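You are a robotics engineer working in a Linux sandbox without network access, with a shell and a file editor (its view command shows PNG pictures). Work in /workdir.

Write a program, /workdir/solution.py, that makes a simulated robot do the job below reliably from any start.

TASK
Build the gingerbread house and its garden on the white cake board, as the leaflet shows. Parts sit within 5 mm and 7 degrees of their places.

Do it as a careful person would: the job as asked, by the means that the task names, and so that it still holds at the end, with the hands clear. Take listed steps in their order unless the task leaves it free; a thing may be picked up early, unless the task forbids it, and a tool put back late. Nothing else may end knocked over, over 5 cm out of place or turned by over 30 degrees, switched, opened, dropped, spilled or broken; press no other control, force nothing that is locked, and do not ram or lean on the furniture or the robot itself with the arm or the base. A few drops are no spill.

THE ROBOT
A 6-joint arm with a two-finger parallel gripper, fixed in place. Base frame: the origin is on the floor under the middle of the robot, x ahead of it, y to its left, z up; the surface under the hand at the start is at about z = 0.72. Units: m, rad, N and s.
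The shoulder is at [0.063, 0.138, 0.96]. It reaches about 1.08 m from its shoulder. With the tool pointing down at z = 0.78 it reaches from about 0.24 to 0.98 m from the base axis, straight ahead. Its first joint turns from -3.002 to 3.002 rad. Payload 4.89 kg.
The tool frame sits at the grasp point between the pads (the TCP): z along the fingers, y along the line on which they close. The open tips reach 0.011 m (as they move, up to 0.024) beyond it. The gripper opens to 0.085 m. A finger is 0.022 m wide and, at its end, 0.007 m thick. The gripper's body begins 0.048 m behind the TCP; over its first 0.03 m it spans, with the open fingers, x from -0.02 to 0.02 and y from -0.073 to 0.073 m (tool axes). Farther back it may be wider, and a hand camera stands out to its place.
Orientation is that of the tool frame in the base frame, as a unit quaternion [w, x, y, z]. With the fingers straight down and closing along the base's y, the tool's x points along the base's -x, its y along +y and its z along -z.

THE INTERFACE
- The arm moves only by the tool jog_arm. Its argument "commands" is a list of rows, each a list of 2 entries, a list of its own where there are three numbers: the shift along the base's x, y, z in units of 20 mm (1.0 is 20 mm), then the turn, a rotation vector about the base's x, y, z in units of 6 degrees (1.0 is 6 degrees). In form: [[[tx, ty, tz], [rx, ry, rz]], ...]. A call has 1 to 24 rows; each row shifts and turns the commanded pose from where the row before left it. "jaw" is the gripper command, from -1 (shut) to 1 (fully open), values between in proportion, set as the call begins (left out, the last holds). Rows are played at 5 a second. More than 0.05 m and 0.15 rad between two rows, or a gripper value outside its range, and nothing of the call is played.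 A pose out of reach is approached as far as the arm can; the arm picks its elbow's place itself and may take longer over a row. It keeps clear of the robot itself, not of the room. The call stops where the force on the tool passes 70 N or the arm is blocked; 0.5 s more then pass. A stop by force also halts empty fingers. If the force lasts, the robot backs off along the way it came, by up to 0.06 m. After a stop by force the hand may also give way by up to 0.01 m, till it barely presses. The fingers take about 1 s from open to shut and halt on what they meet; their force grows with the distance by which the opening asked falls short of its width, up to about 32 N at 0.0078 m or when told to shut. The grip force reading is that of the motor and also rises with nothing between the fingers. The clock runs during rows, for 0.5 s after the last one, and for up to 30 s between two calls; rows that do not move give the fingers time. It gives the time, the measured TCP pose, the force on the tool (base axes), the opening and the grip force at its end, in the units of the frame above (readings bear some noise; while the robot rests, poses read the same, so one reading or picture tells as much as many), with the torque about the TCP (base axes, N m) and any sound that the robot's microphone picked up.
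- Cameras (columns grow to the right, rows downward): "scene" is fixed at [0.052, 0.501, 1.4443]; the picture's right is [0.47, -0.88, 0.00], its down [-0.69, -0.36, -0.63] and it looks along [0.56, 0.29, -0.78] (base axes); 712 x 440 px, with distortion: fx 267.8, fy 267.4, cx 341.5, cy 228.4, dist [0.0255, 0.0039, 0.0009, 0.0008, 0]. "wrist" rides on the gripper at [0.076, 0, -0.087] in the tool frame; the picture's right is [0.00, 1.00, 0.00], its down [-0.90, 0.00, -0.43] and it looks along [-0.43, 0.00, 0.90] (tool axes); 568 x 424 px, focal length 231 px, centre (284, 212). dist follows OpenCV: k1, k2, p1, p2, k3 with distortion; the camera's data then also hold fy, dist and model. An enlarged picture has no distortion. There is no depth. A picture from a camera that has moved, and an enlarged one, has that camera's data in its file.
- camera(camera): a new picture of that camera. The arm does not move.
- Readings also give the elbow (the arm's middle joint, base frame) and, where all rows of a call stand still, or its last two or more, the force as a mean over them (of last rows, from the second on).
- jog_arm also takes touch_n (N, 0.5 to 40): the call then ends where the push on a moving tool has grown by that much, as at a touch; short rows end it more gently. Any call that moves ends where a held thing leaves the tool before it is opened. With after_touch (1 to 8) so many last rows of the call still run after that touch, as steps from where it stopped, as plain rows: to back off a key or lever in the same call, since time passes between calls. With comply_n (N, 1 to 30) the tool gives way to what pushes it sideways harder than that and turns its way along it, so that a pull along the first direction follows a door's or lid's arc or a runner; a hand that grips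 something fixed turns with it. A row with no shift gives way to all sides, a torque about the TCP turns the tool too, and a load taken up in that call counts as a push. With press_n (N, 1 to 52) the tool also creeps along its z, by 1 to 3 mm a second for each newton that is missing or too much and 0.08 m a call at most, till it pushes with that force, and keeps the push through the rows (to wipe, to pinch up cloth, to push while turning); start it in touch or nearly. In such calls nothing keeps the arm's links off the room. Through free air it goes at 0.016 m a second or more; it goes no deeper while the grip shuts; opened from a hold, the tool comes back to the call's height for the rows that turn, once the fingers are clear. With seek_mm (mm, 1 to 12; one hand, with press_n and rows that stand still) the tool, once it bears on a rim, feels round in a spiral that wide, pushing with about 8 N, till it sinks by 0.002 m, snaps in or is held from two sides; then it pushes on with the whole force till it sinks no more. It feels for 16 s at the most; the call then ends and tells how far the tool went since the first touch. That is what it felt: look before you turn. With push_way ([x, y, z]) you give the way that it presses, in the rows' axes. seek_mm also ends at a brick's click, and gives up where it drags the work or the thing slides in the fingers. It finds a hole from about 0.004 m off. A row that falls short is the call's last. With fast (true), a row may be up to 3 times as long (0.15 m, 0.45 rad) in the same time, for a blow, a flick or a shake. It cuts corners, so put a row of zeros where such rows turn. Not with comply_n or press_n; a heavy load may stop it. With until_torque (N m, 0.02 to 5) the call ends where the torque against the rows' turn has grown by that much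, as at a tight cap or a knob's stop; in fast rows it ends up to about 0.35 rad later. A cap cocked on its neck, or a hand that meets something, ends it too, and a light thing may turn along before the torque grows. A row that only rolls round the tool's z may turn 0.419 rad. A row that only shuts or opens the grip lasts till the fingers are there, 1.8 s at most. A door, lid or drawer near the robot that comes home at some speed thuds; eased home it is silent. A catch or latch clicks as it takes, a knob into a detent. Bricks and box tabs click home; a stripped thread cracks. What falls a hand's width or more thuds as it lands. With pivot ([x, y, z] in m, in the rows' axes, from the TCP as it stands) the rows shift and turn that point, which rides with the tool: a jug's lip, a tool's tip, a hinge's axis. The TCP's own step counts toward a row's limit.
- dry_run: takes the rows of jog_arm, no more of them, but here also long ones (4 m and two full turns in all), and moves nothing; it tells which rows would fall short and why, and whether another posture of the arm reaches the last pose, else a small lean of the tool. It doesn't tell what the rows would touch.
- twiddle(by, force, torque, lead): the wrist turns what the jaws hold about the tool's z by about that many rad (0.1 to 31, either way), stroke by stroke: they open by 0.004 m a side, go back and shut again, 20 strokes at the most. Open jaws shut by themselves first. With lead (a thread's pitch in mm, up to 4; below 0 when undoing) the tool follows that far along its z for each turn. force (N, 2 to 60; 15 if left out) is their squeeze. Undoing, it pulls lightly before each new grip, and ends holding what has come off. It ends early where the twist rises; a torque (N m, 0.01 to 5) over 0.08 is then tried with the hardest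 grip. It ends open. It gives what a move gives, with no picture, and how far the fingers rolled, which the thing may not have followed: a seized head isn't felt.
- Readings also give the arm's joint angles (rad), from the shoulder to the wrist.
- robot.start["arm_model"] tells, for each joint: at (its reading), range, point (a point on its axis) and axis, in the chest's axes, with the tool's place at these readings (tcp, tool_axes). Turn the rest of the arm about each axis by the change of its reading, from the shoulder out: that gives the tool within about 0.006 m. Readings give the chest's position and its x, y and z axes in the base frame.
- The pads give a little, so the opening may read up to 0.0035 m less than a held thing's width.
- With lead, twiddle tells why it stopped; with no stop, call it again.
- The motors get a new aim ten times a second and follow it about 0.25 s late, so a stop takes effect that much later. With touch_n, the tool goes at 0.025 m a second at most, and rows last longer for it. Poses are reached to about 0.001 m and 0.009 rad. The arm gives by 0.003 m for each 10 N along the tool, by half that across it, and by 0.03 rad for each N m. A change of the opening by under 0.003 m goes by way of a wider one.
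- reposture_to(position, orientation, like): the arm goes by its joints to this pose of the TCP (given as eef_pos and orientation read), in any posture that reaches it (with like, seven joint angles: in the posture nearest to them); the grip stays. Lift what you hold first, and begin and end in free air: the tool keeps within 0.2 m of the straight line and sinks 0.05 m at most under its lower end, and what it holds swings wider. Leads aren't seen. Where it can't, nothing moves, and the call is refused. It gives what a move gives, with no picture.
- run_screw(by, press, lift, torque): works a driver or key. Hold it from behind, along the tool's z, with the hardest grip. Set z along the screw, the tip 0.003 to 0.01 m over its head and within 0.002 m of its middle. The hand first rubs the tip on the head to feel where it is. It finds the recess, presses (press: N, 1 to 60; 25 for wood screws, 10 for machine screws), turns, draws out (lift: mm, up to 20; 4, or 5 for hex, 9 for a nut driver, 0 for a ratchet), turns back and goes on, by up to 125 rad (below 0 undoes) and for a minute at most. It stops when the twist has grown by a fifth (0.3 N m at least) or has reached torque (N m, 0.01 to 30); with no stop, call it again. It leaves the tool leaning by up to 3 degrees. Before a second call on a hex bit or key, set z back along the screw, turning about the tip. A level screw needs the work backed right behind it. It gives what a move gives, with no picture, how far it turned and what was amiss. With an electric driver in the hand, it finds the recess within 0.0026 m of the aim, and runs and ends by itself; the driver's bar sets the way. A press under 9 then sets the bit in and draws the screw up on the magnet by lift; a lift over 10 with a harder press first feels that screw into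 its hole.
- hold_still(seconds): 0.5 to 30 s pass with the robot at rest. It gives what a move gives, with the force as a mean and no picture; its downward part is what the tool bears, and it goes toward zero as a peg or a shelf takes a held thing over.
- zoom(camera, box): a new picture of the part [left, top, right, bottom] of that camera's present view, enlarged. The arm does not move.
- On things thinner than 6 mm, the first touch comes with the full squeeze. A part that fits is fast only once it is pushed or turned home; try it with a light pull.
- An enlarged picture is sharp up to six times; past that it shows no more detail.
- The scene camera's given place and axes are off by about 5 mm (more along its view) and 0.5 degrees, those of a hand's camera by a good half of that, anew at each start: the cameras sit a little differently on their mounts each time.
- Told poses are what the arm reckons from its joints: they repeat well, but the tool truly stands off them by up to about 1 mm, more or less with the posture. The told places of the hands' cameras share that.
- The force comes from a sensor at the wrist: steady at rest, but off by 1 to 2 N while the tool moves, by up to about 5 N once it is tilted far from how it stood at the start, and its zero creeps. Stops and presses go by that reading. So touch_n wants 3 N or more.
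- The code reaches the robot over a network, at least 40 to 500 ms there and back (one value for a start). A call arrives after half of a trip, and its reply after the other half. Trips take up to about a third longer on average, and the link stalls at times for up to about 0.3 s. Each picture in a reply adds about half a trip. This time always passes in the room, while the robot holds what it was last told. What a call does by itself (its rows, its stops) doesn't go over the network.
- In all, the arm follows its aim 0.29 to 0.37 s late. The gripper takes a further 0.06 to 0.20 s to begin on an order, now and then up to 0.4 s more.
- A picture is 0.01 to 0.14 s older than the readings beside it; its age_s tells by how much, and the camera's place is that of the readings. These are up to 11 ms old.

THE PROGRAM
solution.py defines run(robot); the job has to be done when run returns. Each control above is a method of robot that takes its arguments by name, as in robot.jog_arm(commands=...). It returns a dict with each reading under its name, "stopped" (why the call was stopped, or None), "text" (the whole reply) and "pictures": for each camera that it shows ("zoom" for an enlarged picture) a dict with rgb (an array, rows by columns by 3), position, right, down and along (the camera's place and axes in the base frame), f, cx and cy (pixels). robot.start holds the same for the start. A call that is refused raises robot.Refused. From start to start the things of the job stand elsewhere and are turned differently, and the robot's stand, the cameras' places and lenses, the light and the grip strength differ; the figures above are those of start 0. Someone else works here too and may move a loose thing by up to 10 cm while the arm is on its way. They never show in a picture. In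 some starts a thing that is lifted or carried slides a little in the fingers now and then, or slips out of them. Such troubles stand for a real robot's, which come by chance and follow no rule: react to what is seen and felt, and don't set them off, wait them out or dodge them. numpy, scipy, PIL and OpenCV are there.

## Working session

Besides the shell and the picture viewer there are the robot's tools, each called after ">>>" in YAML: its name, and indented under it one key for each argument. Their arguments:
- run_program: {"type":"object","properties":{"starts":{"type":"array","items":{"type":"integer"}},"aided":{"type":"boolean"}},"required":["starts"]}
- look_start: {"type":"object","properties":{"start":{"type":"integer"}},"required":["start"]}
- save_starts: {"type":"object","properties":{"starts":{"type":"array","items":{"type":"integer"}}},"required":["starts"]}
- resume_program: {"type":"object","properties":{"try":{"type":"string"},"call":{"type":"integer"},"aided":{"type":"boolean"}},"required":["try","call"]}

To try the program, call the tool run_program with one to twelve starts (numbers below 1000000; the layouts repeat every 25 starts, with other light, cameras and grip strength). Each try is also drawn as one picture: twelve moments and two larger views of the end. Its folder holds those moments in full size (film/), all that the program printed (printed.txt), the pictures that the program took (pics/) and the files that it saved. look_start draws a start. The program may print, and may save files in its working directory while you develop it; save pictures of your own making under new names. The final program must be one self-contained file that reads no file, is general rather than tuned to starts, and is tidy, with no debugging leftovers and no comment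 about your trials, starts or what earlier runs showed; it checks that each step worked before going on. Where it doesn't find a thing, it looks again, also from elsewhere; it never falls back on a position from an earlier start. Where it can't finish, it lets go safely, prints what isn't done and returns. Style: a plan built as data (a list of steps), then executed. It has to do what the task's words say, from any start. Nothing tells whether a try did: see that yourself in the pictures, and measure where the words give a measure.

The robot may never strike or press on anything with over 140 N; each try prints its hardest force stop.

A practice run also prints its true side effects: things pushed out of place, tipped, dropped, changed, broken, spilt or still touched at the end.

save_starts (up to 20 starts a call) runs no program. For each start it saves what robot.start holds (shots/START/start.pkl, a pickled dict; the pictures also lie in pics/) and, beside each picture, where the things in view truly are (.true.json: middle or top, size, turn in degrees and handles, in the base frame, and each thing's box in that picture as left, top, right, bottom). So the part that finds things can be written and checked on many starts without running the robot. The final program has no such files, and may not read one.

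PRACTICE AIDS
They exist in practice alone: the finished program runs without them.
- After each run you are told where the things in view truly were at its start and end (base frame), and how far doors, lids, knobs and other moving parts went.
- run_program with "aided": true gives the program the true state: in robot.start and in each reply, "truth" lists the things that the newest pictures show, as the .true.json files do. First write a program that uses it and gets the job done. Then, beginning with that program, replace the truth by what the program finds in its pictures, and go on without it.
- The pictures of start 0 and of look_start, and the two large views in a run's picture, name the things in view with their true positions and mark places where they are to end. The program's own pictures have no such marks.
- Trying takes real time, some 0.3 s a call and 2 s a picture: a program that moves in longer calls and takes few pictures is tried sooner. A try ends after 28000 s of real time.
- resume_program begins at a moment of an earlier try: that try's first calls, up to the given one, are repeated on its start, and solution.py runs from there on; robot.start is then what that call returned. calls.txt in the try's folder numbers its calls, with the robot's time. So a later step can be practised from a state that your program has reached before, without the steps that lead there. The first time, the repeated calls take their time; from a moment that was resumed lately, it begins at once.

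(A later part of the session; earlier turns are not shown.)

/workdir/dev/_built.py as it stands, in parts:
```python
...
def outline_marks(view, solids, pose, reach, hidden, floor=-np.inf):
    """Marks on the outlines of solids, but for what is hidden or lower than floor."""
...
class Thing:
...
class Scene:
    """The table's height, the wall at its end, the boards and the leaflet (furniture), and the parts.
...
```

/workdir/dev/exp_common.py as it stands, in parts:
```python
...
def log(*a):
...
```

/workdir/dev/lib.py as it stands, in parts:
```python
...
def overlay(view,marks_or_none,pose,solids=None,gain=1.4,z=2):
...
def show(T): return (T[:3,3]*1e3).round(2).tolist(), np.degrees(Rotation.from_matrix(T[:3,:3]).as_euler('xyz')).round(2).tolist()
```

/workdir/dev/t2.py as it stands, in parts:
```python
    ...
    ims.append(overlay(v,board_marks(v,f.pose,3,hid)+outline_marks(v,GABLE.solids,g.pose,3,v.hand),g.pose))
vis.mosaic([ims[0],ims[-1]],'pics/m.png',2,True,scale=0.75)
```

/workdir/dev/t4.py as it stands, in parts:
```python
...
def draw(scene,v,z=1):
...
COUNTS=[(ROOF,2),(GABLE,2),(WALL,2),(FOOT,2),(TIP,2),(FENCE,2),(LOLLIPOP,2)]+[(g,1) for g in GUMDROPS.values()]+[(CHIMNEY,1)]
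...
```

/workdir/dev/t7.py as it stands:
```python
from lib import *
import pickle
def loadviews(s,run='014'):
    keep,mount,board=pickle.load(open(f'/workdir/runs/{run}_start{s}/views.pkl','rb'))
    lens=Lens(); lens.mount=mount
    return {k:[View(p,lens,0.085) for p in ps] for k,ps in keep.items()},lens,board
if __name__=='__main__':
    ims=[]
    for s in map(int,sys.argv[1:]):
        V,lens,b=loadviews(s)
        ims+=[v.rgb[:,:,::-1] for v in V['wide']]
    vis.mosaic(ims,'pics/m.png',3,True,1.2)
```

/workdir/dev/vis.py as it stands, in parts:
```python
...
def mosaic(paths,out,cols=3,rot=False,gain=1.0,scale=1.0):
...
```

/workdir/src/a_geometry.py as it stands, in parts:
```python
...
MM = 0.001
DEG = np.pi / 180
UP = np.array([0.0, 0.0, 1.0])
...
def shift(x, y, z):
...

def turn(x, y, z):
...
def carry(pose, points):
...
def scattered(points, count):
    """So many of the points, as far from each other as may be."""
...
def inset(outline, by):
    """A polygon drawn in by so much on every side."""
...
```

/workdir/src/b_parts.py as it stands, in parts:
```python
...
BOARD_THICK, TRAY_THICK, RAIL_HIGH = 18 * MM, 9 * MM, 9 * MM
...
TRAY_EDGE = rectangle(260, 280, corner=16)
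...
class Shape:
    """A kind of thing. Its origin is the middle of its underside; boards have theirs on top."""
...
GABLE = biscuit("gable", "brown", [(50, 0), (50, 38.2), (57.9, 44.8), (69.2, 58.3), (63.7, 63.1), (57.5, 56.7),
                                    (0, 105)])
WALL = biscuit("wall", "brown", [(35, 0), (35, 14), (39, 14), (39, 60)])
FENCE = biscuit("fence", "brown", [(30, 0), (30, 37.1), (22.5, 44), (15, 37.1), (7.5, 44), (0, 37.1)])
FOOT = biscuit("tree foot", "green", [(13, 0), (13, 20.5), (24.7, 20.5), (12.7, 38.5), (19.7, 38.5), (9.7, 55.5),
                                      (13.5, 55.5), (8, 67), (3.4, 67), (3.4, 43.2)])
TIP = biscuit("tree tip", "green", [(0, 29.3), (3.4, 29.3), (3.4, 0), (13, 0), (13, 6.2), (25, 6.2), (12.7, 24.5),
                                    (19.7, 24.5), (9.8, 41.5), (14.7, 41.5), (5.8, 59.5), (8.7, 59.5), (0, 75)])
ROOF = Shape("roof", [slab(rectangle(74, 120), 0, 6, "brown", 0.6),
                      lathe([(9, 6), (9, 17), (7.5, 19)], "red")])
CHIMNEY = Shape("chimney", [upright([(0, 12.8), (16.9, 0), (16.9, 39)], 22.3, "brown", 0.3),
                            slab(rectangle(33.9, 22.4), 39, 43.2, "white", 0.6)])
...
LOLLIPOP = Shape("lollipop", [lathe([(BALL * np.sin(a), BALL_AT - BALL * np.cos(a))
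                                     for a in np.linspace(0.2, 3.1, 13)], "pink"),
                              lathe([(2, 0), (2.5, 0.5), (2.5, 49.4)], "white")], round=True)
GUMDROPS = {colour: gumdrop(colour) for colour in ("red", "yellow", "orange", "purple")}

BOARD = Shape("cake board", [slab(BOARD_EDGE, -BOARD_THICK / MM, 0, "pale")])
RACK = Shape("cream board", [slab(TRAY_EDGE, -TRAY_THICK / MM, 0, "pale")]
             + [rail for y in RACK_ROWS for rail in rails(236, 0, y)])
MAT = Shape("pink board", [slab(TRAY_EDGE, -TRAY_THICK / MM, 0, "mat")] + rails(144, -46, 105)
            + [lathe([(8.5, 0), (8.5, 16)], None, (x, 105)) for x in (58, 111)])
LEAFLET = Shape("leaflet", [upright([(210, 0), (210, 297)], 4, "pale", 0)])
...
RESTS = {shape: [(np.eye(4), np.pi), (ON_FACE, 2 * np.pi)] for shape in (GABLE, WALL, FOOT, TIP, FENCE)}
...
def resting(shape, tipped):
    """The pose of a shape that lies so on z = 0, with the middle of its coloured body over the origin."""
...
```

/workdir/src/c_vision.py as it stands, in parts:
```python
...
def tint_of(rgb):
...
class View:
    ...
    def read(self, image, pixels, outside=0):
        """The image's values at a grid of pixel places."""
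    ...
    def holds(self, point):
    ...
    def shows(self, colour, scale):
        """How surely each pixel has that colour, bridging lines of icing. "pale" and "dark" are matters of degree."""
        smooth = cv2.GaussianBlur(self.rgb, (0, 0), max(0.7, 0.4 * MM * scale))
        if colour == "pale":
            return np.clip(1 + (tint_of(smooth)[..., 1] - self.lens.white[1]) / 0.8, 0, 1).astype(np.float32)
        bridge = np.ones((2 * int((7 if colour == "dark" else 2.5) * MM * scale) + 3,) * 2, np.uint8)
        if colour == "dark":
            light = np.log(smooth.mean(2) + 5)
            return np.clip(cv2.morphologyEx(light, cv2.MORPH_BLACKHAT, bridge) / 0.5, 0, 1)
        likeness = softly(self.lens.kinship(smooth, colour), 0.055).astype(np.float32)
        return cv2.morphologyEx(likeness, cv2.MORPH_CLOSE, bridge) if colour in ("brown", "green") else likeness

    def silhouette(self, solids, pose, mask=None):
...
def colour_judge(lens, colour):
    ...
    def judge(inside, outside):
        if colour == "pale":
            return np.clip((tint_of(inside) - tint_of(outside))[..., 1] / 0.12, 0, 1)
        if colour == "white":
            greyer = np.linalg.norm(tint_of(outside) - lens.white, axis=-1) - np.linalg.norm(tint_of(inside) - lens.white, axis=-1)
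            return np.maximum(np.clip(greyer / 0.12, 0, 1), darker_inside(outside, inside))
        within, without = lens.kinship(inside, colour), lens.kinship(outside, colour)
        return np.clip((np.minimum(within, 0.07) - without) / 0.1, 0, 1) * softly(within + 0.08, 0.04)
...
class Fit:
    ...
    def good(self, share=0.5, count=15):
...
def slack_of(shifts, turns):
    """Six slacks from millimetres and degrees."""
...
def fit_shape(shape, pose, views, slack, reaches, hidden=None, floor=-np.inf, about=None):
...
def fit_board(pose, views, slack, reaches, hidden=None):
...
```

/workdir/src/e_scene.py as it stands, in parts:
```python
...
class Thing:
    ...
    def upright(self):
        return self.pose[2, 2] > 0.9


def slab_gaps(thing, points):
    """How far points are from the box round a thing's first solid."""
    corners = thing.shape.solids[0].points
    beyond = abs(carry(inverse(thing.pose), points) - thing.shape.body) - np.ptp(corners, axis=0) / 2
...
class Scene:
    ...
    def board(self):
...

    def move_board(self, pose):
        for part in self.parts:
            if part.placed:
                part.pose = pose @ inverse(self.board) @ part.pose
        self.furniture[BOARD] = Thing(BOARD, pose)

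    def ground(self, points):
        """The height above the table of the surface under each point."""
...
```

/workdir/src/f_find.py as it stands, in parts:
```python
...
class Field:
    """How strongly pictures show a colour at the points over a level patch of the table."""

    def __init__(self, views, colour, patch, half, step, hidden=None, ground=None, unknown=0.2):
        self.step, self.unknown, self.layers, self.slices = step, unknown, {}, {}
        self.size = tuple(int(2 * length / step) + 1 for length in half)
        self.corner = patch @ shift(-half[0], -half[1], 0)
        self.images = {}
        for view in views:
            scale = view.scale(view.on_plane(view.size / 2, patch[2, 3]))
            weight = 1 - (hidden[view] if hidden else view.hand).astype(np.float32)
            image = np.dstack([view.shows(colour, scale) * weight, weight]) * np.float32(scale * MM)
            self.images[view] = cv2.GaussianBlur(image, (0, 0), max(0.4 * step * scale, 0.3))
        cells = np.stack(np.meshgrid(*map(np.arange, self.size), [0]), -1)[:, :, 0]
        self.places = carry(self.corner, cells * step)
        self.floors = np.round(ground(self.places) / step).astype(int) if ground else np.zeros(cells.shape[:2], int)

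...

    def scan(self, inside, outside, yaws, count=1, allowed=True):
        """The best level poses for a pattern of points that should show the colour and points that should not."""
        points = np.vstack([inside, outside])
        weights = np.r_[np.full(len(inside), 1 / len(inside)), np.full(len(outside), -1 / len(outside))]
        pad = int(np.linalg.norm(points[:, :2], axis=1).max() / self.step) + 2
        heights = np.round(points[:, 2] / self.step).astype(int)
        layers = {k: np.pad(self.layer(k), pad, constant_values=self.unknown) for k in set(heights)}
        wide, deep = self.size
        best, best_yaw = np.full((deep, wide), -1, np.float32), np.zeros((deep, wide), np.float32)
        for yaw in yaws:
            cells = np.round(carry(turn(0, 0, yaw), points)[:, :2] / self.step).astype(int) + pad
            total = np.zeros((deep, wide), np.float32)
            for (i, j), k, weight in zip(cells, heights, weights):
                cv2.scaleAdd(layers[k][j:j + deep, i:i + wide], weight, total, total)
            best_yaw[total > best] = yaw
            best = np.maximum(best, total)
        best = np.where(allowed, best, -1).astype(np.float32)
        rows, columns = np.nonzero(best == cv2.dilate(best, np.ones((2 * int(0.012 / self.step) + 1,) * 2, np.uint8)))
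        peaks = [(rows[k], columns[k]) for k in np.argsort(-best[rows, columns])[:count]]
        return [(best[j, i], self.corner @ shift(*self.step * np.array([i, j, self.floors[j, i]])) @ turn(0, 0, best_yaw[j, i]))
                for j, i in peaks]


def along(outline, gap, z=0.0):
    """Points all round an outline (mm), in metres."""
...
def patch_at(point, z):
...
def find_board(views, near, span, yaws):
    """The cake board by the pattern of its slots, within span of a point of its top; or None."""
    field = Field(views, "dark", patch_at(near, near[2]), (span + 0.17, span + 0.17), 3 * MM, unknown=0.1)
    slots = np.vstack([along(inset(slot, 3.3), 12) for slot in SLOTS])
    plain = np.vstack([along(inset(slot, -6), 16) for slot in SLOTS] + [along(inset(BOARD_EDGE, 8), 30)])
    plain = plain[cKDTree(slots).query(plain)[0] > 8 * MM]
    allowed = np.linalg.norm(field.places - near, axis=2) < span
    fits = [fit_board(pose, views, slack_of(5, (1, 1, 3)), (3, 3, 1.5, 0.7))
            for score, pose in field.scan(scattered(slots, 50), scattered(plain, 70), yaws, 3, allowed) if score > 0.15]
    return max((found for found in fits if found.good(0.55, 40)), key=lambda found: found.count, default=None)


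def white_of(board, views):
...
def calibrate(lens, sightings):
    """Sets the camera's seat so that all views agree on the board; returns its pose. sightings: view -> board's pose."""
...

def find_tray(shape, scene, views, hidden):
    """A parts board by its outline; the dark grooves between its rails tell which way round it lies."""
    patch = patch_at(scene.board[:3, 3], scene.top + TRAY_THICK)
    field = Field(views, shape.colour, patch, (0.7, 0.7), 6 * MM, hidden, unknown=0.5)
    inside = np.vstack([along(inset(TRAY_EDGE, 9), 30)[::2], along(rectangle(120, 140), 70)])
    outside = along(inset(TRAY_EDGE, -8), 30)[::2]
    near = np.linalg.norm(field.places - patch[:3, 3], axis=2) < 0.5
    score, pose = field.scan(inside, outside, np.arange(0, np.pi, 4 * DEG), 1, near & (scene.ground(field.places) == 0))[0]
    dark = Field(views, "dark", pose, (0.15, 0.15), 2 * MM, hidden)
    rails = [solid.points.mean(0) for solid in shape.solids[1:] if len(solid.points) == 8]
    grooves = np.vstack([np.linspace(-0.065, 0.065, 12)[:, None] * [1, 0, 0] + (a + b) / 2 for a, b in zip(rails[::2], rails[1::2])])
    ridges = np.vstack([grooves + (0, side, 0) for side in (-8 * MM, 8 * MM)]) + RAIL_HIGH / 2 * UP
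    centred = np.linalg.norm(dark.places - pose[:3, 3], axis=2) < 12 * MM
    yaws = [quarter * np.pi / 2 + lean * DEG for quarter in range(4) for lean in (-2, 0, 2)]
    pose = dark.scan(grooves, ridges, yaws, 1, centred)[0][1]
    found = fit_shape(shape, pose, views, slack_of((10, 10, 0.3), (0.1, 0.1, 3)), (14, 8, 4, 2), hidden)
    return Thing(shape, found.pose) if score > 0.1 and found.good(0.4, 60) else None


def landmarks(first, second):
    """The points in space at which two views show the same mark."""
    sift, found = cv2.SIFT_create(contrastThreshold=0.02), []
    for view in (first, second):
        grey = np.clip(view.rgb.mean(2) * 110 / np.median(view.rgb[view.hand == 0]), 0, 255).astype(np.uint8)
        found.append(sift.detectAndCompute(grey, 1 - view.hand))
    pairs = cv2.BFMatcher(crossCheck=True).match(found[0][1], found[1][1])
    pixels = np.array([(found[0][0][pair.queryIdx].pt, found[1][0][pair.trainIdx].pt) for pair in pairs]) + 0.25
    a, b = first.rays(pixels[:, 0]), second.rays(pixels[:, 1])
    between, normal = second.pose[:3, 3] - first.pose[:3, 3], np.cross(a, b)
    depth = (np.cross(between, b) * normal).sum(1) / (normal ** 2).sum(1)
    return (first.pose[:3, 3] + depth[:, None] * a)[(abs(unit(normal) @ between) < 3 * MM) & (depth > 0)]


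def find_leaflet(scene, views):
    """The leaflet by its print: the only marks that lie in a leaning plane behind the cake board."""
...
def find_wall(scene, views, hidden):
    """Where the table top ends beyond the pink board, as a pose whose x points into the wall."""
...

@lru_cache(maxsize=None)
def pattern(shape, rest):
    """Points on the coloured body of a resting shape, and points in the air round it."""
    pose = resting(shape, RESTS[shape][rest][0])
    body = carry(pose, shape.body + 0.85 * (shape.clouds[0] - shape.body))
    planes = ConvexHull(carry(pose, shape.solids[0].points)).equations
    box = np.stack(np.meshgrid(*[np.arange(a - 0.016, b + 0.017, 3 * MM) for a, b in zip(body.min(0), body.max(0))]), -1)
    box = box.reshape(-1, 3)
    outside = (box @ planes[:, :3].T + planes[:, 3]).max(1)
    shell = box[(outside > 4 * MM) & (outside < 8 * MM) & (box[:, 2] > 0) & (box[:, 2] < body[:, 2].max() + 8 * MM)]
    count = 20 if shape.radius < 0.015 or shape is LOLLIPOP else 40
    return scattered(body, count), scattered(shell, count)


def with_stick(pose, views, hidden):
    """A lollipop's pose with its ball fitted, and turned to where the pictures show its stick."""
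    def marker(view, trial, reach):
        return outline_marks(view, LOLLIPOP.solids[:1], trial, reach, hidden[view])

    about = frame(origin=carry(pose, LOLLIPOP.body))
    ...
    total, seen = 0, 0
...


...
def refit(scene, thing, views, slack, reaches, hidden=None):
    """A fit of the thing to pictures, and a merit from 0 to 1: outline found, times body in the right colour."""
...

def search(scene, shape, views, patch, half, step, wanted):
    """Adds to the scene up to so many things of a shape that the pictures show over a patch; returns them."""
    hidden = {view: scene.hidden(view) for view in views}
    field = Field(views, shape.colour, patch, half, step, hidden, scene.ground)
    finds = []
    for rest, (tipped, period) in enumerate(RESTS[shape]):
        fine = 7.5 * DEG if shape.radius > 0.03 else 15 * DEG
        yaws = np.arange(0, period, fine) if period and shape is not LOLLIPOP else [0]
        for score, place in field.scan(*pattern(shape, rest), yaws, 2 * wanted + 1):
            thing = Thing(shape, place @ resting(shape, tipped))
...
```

View /workdir/pics/m.png

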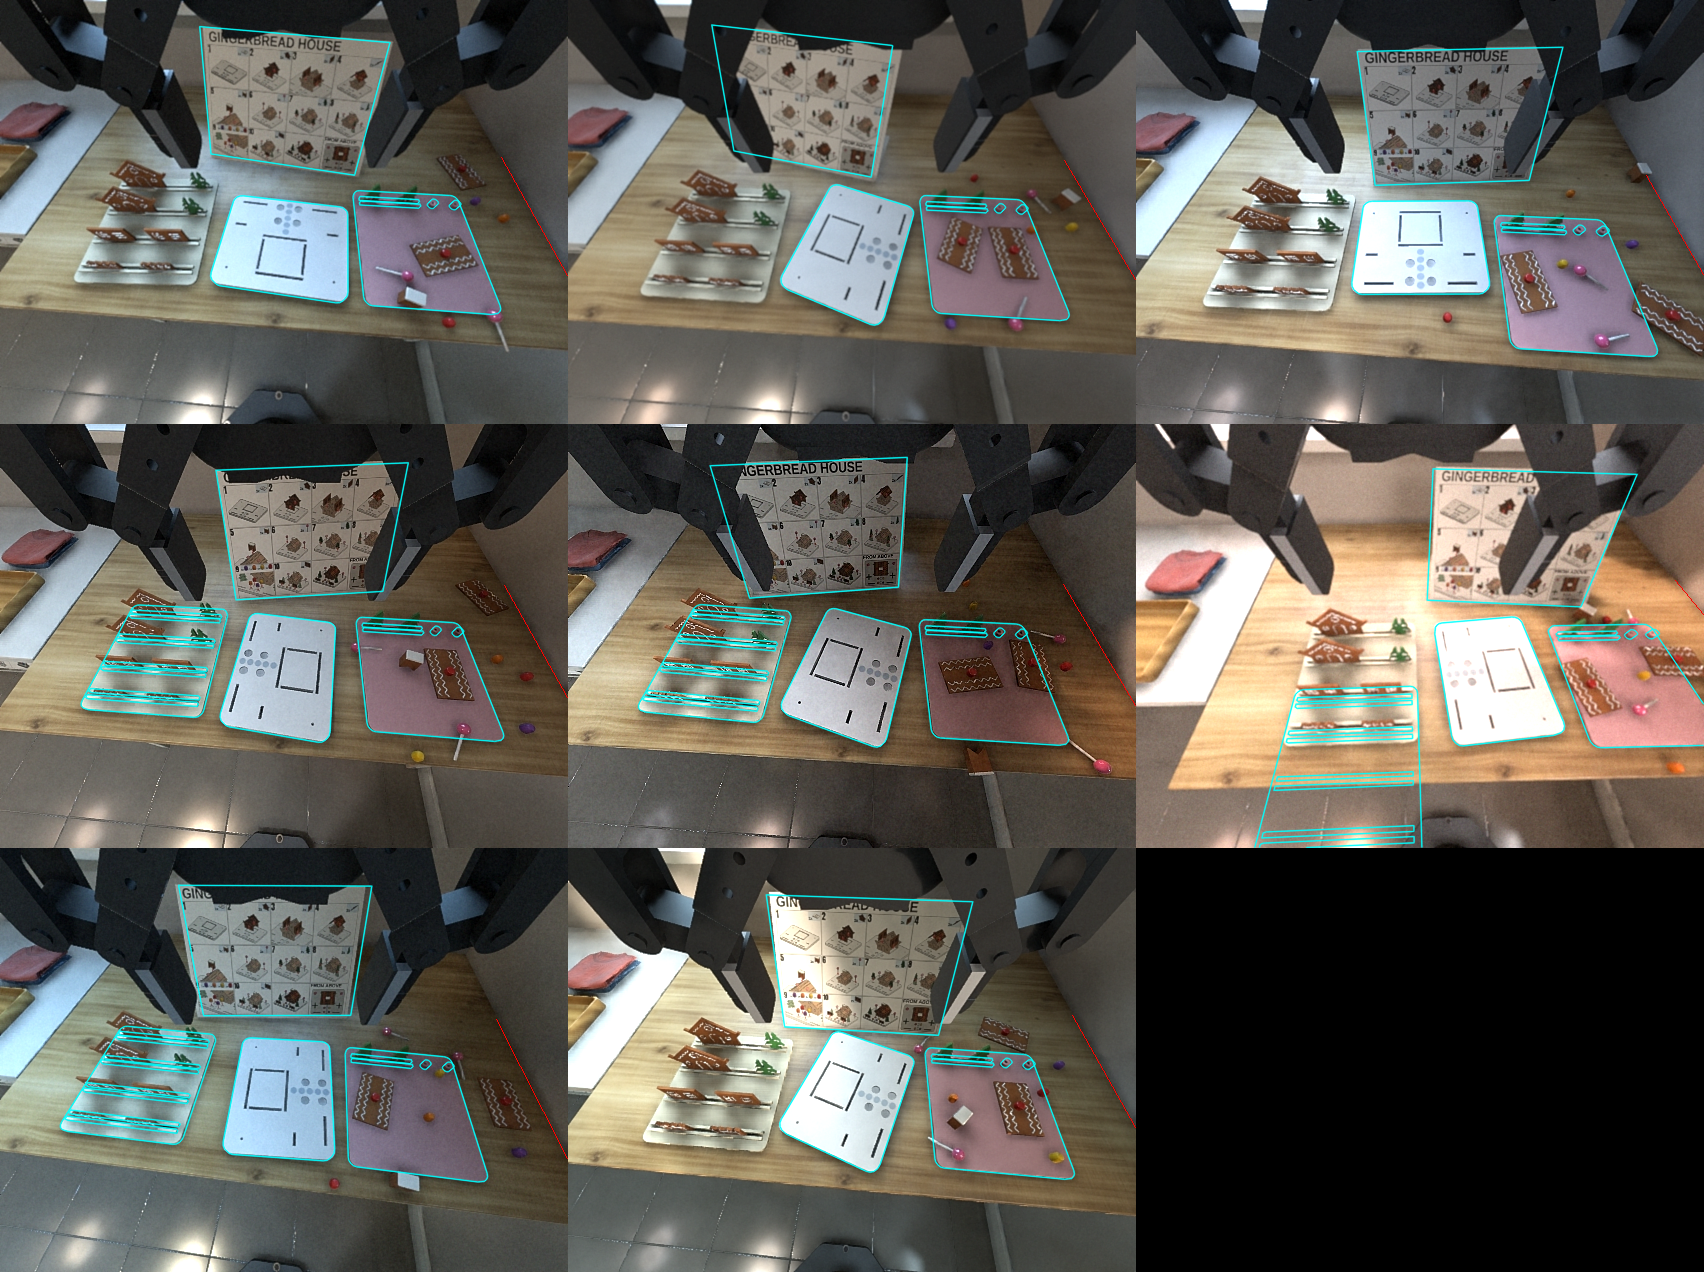

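```bash
cd /workdir && python3 - <<'E'
p='src/c_vision.py'; s=open(p).read()
s=s.replace('''"pale" and "dark" are matters of degree."""''','''Pale, white and dark are matters of degree."""''')
s=s.replace('''        bridge = np.ones((2 * int((7 if''','''        if colour == "white":
            light = np.log(smooth[..., 1] + smooth[..., 2] + 10)
            return 0.5 + 0.6 * (light - np.median(light[self.hand == 0]))
        bridge = np.ones((2 * int((7 if''')
a=s.index('        if colour == "pale":\n            return np.clip((tint_of(inside)'); b=s.index('        if colour == "white":\n            greyer')
s=s[:a]+s[b:]
open(p,'w').write(s)
p='src/b_parts.py'; s=open(p).read()
s=s.replace('"pale"','"white"')
open(p,'w').write(s)
p='src/f_find.py'; s=open(p).read()
s=s.replace('''hidden=None, ground=None, unknown=0.2):
        self.step, self.unknown, self.layers, self.slices = step, unknown, {}, {}
''','''hidden=None, ground=None):
        self.step, self.layers, self.slices = step, {}, {}
        self.unknown = {"pale": 0.5, "white": 0.5, "dark": 0.1}.get(colour, 0.2)
''').replace(", unknown=0.1)",")").replace(", unknown=0.5)",")")
a=s.index('@lru_cache(maxsize=None)\ndef pattern'); b=s.index('def with_stick')
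s=s[:a]+'''@lru_cache(maxsize=None)
def pattern(shape, rest):
    """The colour that a resting shape shows from above, points on that part of it, and points in the air round it."""
    pose = resting(shape, RESTS[shape][rest][0])
    solid = int(shape is CHIMNEY and rest == 0)
    cloud = carry(pose, shape.clouds[solid])
    body = cloud.mean(0) + 0.85 * (cloud - cloud.mean(0))
    planes = ConvexHull(carry(pose, shape.solids[solid].points)).equations
    box = np.stack(np.meshgrid(*[np.arange(a - 0.016, b + 0.017, 3 * MM) for a, b in zip(body.min(0), body.max(0))]), -1)
    box = box.reshape(-1, 3)
    outside = (box @ planes[:, :3].T + planes[:, 3]).max(1)
    abreast = (box[:, 2] > max(cloud[:, 2].min(), 0)) & (box[:, 2] < body[:, 2].max() + (1 if solid else 8) * MM)
    count = 20 if shape.radius < 0.015 or shape is LOLLIPOP else 40
    return shape.solids[solid].colour, scattered(body, count), scattered(box[abreast & (abs(outside - 6 * MM) < 2 * MM)], count)


'''+s[b:]
s=s.replace('''    field = Field(views, shape.colour, patch, half, step, hidden, scene.ground)
    finds = []
    for rest, (tipped, period) in enumerate(RESTS[shape]):
''','''    fields = {colour: Field(views, colour, patch, half, step, hidden, scene.ground)
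              for colour in {pattern(shape, rest)[0] for rest in range(len(RESTS[shape]))}}
    finds = []
    for rest, (tipped, period) in enumerate(RESTS[shape]):
        colour, inside, outside = pattern(shape, rest)
''').replace("field.scan(*pattern(shape, rest), yaws, 2 * wanted + 1)","fields[colour].scan(inside, outside, yaws, 2 * wanted + 2)")
open(p,'w').write(s)
E
cat > dev/t8.py <<'E'
from t7 import *
from t4 import draw,COUNTS
def prepare(s,verbose=True):
    V,lens,b=loadviews(s); t0=time.time()
    b=fit_board(b,V['wide'],slack_of(5,(1,1,3)),(3,1.5,1)).pose
    fits={v:fit_board(b,[v],slack_of(4,(0.5,0.5,1)),(5,3,1.5,0.7)) for v in V['cal']}
    B=calibrate(lens,{v:f.pose for v,f in fits.items()})
    sc=Scene(); sc.furniture[BOARD]=Thing(BOARD,B); sc.top=B[2,3]-BOARD_THICK; lens.white=white_of(B,V['wide']); sc.clutter=0
    W=V['wide']
    hid={v:v.silhouette(BOARD.solids,B,v.hand.copy()) for v in W}
    t=find_leaflet(sc,W)
    if t:
        sc.furniture[LEAFLET]=t
        for v in W: v.silhouette(LEAFLET.solids,t.pose,hid[v])
    out=[s]
    for sh in (MAT,RACK):
        t=find_tray(sh,sc,W,hid); out+=[sh.name,t and show(t.pose)[1][2]]
        if t:
            sc.furniture[sh]=t
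            for v in W: v.silhouette(sh.solids,t.pose,hid[v])
    sc.wall=find_wall(sc,W,hid)
    patch=patch_at(B[:3,3],sc.top)@turn(0,0,-45*DEG)@shift(0.05,0.07,0)
    for sh,n in COUNTS:
        r=search(sc,sh,V['zoom'],patch,(.6,.36),3*MM,n); out+=[sh.name[:6],[round(float(t.merit),2) for t in r]+['MISS']*(n-len(r))]
    if verbose: print(*out,round(time.time()-t0,1))
    return sc,V
if __name__=='__main__':
    ims=[]
    for s in map(int,sys.argv[1:]):
        sc,V=prepare(s)
        ims+=[draw(sc,V['wide'][2],2)[250:740,:]]
    vis.mosaic(ims,'pics/m.png',2,True,scale=0.8)
E
python3 dev/t8.py 34 37 39 42 43 44 45 47
```

```text
34 pink board -45.46 cream board None roof [0.77, 0.67] gable [0.73, 0.71] wall [0.79, 'MISS'] tree f [0.54, 0.42] tree t [0.76, 'MISS'] fence [0.71, 0.41] lollip [0.91, 0.8] red gu [0.69] yellow [0.86] orange [0.83] purple [0.78] chimne [0.41] 7.8
37 pink board -44.84 cream board -44.85 roof [0.81, 0.77] gable [0.93, 0.86] wall [0.85, 0.74] tree f [0.84, 0.79] tree t [0.86, 0.84] fence [0.66, 0.58] lollip [0.95, 0.82] red gu [0.93] yellow [0.88] orange [0.85] purple [0.73] chimne [0.75] 7.3
39 pink board -44.35 cream board None roof [0.73, 0.72] gable [0.84, 0.72] wall [0.77, 0.52] tree f [0.46, 0.4] tree t [0.88, 0.87] fence [0.66, 0.56] lollip [0.87, 0.78] red gu [0.91] yellow [0.93] orange [0.79] purple [0.88] chimne [0.83] 7.7
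42 pink board -45.04 cream board -44.82 roof [0.86, 0.81] gable [0.93, 0.86] wall [0.9, 0.82] tree f [0.86, 0.85] tree t [0.91, 0.83] fence [0.8, 0.7] lollip [0.93, 0.81] red gu [0.91] yellow [0.89] orange [0.75] purple [0.87] chimne [0.67] 8.2
43 pink board -44.84 cream board -46.62 roof [0.93, 0.85] gable [0.93, 'MISS'] wall [0.83, 0.81] tree f [0.84, 0.79] tree t [0.84, 0.82] fence [0.64, 0.57] lollip [0.94, 0.89] red gu [0.8] yellow [0.9] orange [0.76] purple [0.76] chimne ['MISS'] 7.7
44 pink board -45.25 cream board None roof [0.84, 0.57] gable [0.72, 0.67] wall [0.42, 'MISS'] tree f [0.46, 0.44] tree t [0.81, 'MISS'] fence [0.48, 0.48] lollip [0.87, 0.86] red gu [0.91] yellow [0.94] orange [0.7] purple [0.89] chimne [0.6] 8.3
45 pink board -45.22 cream board -44.91 roof [0.89, 0.52] gable [0.93, 0.93] wall [0.83, 0.8] tree f [0.88, 0.81] tree t [0.92, 0.67] fence [0.77, 0.67] lollip [0.89, 0.86] red gu [0.93] yellow [0.92] orange [0.79] purple [0.8] chimne [0.48] 8.3
47 pink board -45.21 cream board None roof [0.87, 0.57] gable [0.72, 0.69] wall [0.76, 0.49] tree f [0.53, 0.5] tree t ['MISS', 'MISS'] fence [0.65, 0.59] lollip [0.86, 0.84] red gu [0.9] yellow [0.87] orange [0.54] purple [0.92] chimne [0.66] 8.3
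```

View /workdir/pics/m.png

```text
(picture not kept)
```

```bash
cd /workdir && cat > dev/t9.py <<'E'
from t7 import *
import _built
from t4 import draw
ims=[]
for s in map(int,sys.argv[1:]):
    V,lens,b=loadviews(s); W=V['wide']
    B=fit_board(b,W,slack_of(5,(1,1,3)),(3,1.5,1)).pose
    sc=Scene(); sc.furniture[BOARD]=Thing(BOARD,B); sc.top=B[2,3]-BOARD_THICK; lens.white=white_of(B,W)
    hid={v:v.silhouette(BOARD.solids,B,v.hand.copy()) for v in W}
    old=_built.fit_shape; got=[]
    def spy(shape,pose,*a,**k):
        f=old(shape,pose,*a,**k); got.append(f); print(s,'start',show(pose),'fit',show(f.pose),round(f.share,2),f.count); return f
    _built.fit_shape=spy; find_tray(RACK,sc,W,hid); _built.fit_shape=old
    v=W[0]; ims.append(overlay(v,outline_marks(v,RACK.solids,got[0].pose,2,hid[v]),got[0].pose,gain=1,z=2)[250:650,480:960])
vis.mosaic(ims,'pics/m.png',3,True)
E
python3 dev/t9.py 34 37 39 43 44 47
```

```text
34 start ([624.98, 206.06, 732.14], [0.0, 0.0, 136.0]) fit ([631.54, 201.17, 732.1], [0.01, -0.0, 135.01]) 0.81 227
37 start ([677.63, 238.37, 728.93], [0.0, 0.0, -136.0]) fit ([683.72, 235.65, 728.94], [0.0, 0.0, -135.05]) 0.36 100
39 start ([649.59, 214.92, 728.6], [0.0, 0.0, 138.0]) fit ([651.86, 215.07, 728.52], [0.01, -0.01, 135.66]) 0.79 232
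43 start ([663.32, 237.23, 731.09], [0.0, 0.0, 138.0]) fit ([666.35, 235.39, 731.04], [0.01, -0.01, 134.78]) 0.74 209
44 start ([617.43, 136.87, 731.58], [0.0, 0.0, 138.0]) fit ([626.53, 126.45, 731.56], [0.0, -0.0, 134.83]) 0.72 196
47 start ([631.74, 198.97, 726.08], [0.0, 0.0, 136.0]) fit ([631.62, 201.55, 726.01], [0.01, -0.01, 134.89]) 0.76 217
```

View /workdir/pics/m.png

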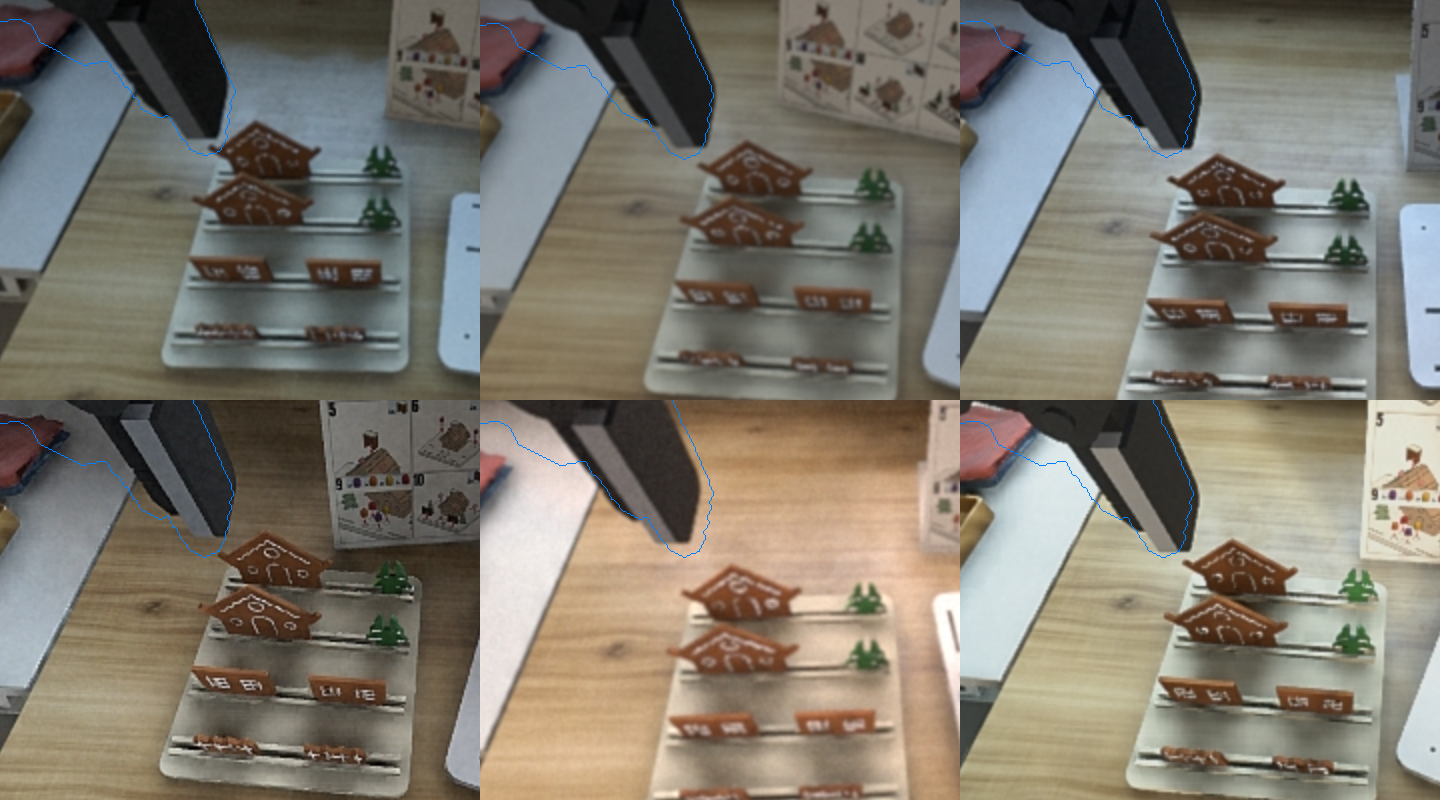

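```bash
cd /workdir && python3 - <<'E'
p='src/f_find.py'; s=open(p).read()
a=s.index('def find_tray'); b=s.index('def landmarks')
s=s[:a]+'''def find_tray(shape, scene, views, hidden):
    """A parts board by its outline and by the dark grooves between its rails; or None."""
    patch = patch_at(scene.board[:3, 3], scene.top + TRAY_THICK)
    rails = [solid.points.mean(0) for solid in shape.solids[1:] if len(solid.points) == 8]
    grooves = np.vstack([np.linspace(-0.065, 0.065, 12)[:, None] * [1, 0, 0] + (a + b) / 2 for a, b in zip(rails[::2], rails[1::2])])
    ridges = np.vstack([grooves + (0, side, 0) for side in (-8 * MM, 8 * MM)]) + RAIL_HIGH / 2 * UP
    yaws = [quarter * np.pi / 2 + lean * DEG for quarter in range(4) for lean in (-2, 0, 2)]
    best, most = None, 0.03
    for colour in ("mat",) if shape is MAT else ("white", "pale"):
        field = Field(views, colour, patch, (0.7, 0.7), 6 * MM, hidden)
        free = (np.linalg.norm(field.places - patch[:3, 3], axis=2) < 0.5) & (scene.ground(field.places) == 0)
        for _, pose in field.scan(*(along(inset(TRAY_EDGE, by), 20) for by in (7, -8)), np.arange(0, np.pi, 3 * DEG), 4, free, 0.05):
            dark = Field(views, "dark", pose, (0.15, 0.15), 2 * MM, hidden)
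            score, pose = dark.scan(grooves, ridges, yaws, 1, np.linalg.norm(dark.places - pose[:3, 3], axis=2) < 12 * MM)[0]
            found = fit_shape(shape, pose, views, slack_of((10, 10, 0.3), (0.1, 0.1, 3)), (14, 8, 4, 2), hidden)
            if found.good(0.35, 60) and score * found.share > most:
                best, most = Thing(shape, found.pose), score * found.share
    return best


'''+s[b:]
s=s.replace("def scan(self, inside, outside, yaws, count=1, allowed=True):","def scan(self, inside, outside, yaws, count=1, allowed=True, apart=0.012):").replace("int(0.012 / self.step)","int(apart / self.step)")
a=s.index('def search(')
s=s[:a]+'''def candidates(scene, shape, views, patch, half, step, count):
    """Things of a shape that the pictures may show over a patch, each with its merit."""
    hidden = {view: scene.hidden(view) for view in views}
    fields = {colour: Field(views, colour, patch, half, step, hidden, scene.ground)
              for colour in {pattern(shape, rest)[0] for rest in range(len(RESTS[shape]))}}
    for rest, (tipped, period) in enumerate(RESTS[shape]):
        colour, inside, outside = pattern(shape, rest)
        yaws = np.arange(0, period, (7.5 if shape.radius > 0.03 else 15) * DEG) if period and shape is not LOLLIPOP else [0]
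        for score, place in fields[colour].scan(inside, outside, yaws, count):
            thing = Thing(shape, place @ resting(shape, tipped))
            near = [view for view in views if view.holds(thing.middle)]
            if score > 0.1 and near:
                if shape is LOLLIPOP:
                    thing.pose = with_stick(thing.pose, near, hidden)
                found, merit = refit(scene, thing, near, slack_of((5, 5, 3), (3, 3, 12)), (5, 4, 2, 1, 0.6), hidden)
                yield merit, Thing(shape, found.pose)


def search(scene, views, patch, half, step):
    """Adds to the scene those of its missing parts that the pictures show over a patch: sure ones first."""
    for least in (0.7, 0.55, 0.42):
        finds = [find for shape in KIT if scene.missing(shape)
                 for find in candidates(scene, shape, views, patch, half, step, 2 * scene.missing(shape) + 2)]
        for merit, thing in sorted(finds, key=lambda find: -find[0] - 2 * find[1].shape.radius):
            if merit > least and scene.missing(thing.shape) and not any(thing.overlaps(other) for other in scene.parts):
                thing.merit = merit
                scene.parts.append(thing)
'''
open(p,'w').write(s)
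p='src/e_scene.py'; s=open(p).read()
s=s.replace('''        return self.pose[2, 2] > 0.9
''','''        return self.pose[2, 2] > 0.9

    def overlaps(self, other):
        gaps = cKDTree(carry(other.pose, other.shape.cloud)).query(carry(self.pose, self.shape.sketch))[0]
        return (gaps < 4 * MM).mean() > 0.25
''')
s=s.replace('''    def move_board(''','''    def missing(self, shape):
        return KIT[shape] - sum(part.shape is shape for part in self.parts)

    def move_board(''')
open(p,'w').write(s)
p='src/b_parts.py'; s=open(p).read()
s=s.replace('''
BOARD = Shape(''','''KIT = {GABLE: 2, WALL: 2, ROOF: 2, CHIMNEY: 1, LOLLIPOP: 2, FOOT: 2, TIP: 2, FENCE: 2, **dict.fromkeys(GUMDROPS.values(), 1)}

BOARD = Shape(''')
open(p,'w').write(s)
p='dev/t8.py'; s=open(p).read()
a=s.index('    for sh,n in COUNTS'); b=s.index('    if verbose')
s=s[:a]+'''    search(sc,V['zoom'],patch,(.6,.36),3*MM)
    for sh in KIT: out+=[sh.name[:6],[round(float(t.merit),2) for t in sc.parts if t.shape is sh]+['MISS']*sc.missing(sh)]
'''+s[b:]
s=s.replace("ims+=[draw(sc,V['wide'][2],2)[250:740,:]]","ims+=[draw(sc,V['wide'][1],2)[100:560,:1060]]").replace("scale=0.8","scale=0.7")
open(p,'w').write(s)
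E
python3 dev/t8.py 34 37 39 42 43 44 45 47
```

```text
34 pink board -45.49 cream board -42.58 gable [0.93, 0.9] wall [0.8, 'MISS'] roof [0.77, 0.67] chimne ['MISS'] lollip [0.91, 0.8] tree f [0.75, 0.75] tree t [0.76, 0.71] fence [0.76, 0.61] red gu [0.69] yellow [0.86] orange [0.83] purple [0.78] 12.7
37 pink board -44.86 cream board -44.88 gable [0.93, 0.86] wall [0.85, 0.74] roof [0.81, 0.77] chimne [0.75] lollip [0.95, 0.82] tree f [0.84, 0.79] tree t [0.86, 0.84] fence [0.66, 0.58] red gu [0.93] yellow [0.88] orange [0.85] purple [0.73] 8.8
39 pink board -44.36 cream board -43.38 gable [0.93, 0.93] wall [0.83, 0.48] roof [0.73, 0.72] chimne [0.83] lollip [0.87, 0.78] tree f [0.94, 0.81] tree t [0.88, 0.87] fence [0.81, 0.69] red gu [0.91] yellow [0.93] orange [0.79] purple [0.88] 9.6
42 pink board -45.07 cream board -44.61 gable [0.93, 0.86] wall [0.9, 0.82] roof [0.86, 0.81] chimne [0.67] lollip [0.93, 0.81] tree f [0.86, 0.85] tree t [0.91, 0.83] fence [0.8, 0.7] red gu [0.91] yellow [0.89] orange [0.75] purple [0.87] 9.0
43 pink board -44.87 cream board -46.49 gable [0.93, 'MISS'] wall [0.83, 0.81] roof [0.93, 0.85] chimne ['MISS'] lollip [0.94, 0.89] tree f [0.84, 0.79] tree t [0.84, 0.82] fence [0.64, 0.57] red gu [0.8] yellow [0.9] orange [0.76] purple [0.76] 11.9
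44 pink board -45.38 cream board -44.35 gable [0.78, 0.71] wall [0.72, 'MISS'] roof [0.84, 0.58] chimne [0.6] lollip [0.87, 0.86] tree f [0.9, 0.85] tree t [0.81, 0.73] fence [0.71, 0.44] red gu [0.77] yellow [0.94] orange [0.7] purple [0.89] 12.2
45 pink board -45.24 cream board -45.11 gable [0.93, 0.93] wall [0.83, 0.8] roof [0.89, 0.52] chimne [0.48] lollip [0.89, 0.86] tree f [0.88, 0.81] tree t [0.92, 0.67] fence [0.77, 0.67] red gu [0.93] yellow [0.92] orange [0.79] purple [0.8] 11.7
47 pink board -45.24 cream board -44.73 gable [0.93, 0.89] wall [0.88, 0.8] roof [0.87, 0.57] chimne [0.66] lollip [0.86, 0.84] tree f [0.86, 0.79] tree t [0.9, 0.86] fence [0.74, 0.58] red gu [0.9] yellow [0.87] orange [0.54] purple [0.92] 10.5
```

```bash
cd /workdir && cat > dev/t10.py <<'E'
from t8 import *
ims=[]
for s,ks in ((34,(0,1,2)),(43,(0,1,3)),(44,(0,1,2))):
    sc,V=prepare(s,False)
    ims+=[draw(sc,V['zoom'][k]) for k in ks]
vis.mosaic(ims,'pics/m.png',3,True,gain=0.9)
E
python3 dev/t10.py
```

```text
(no output)
```

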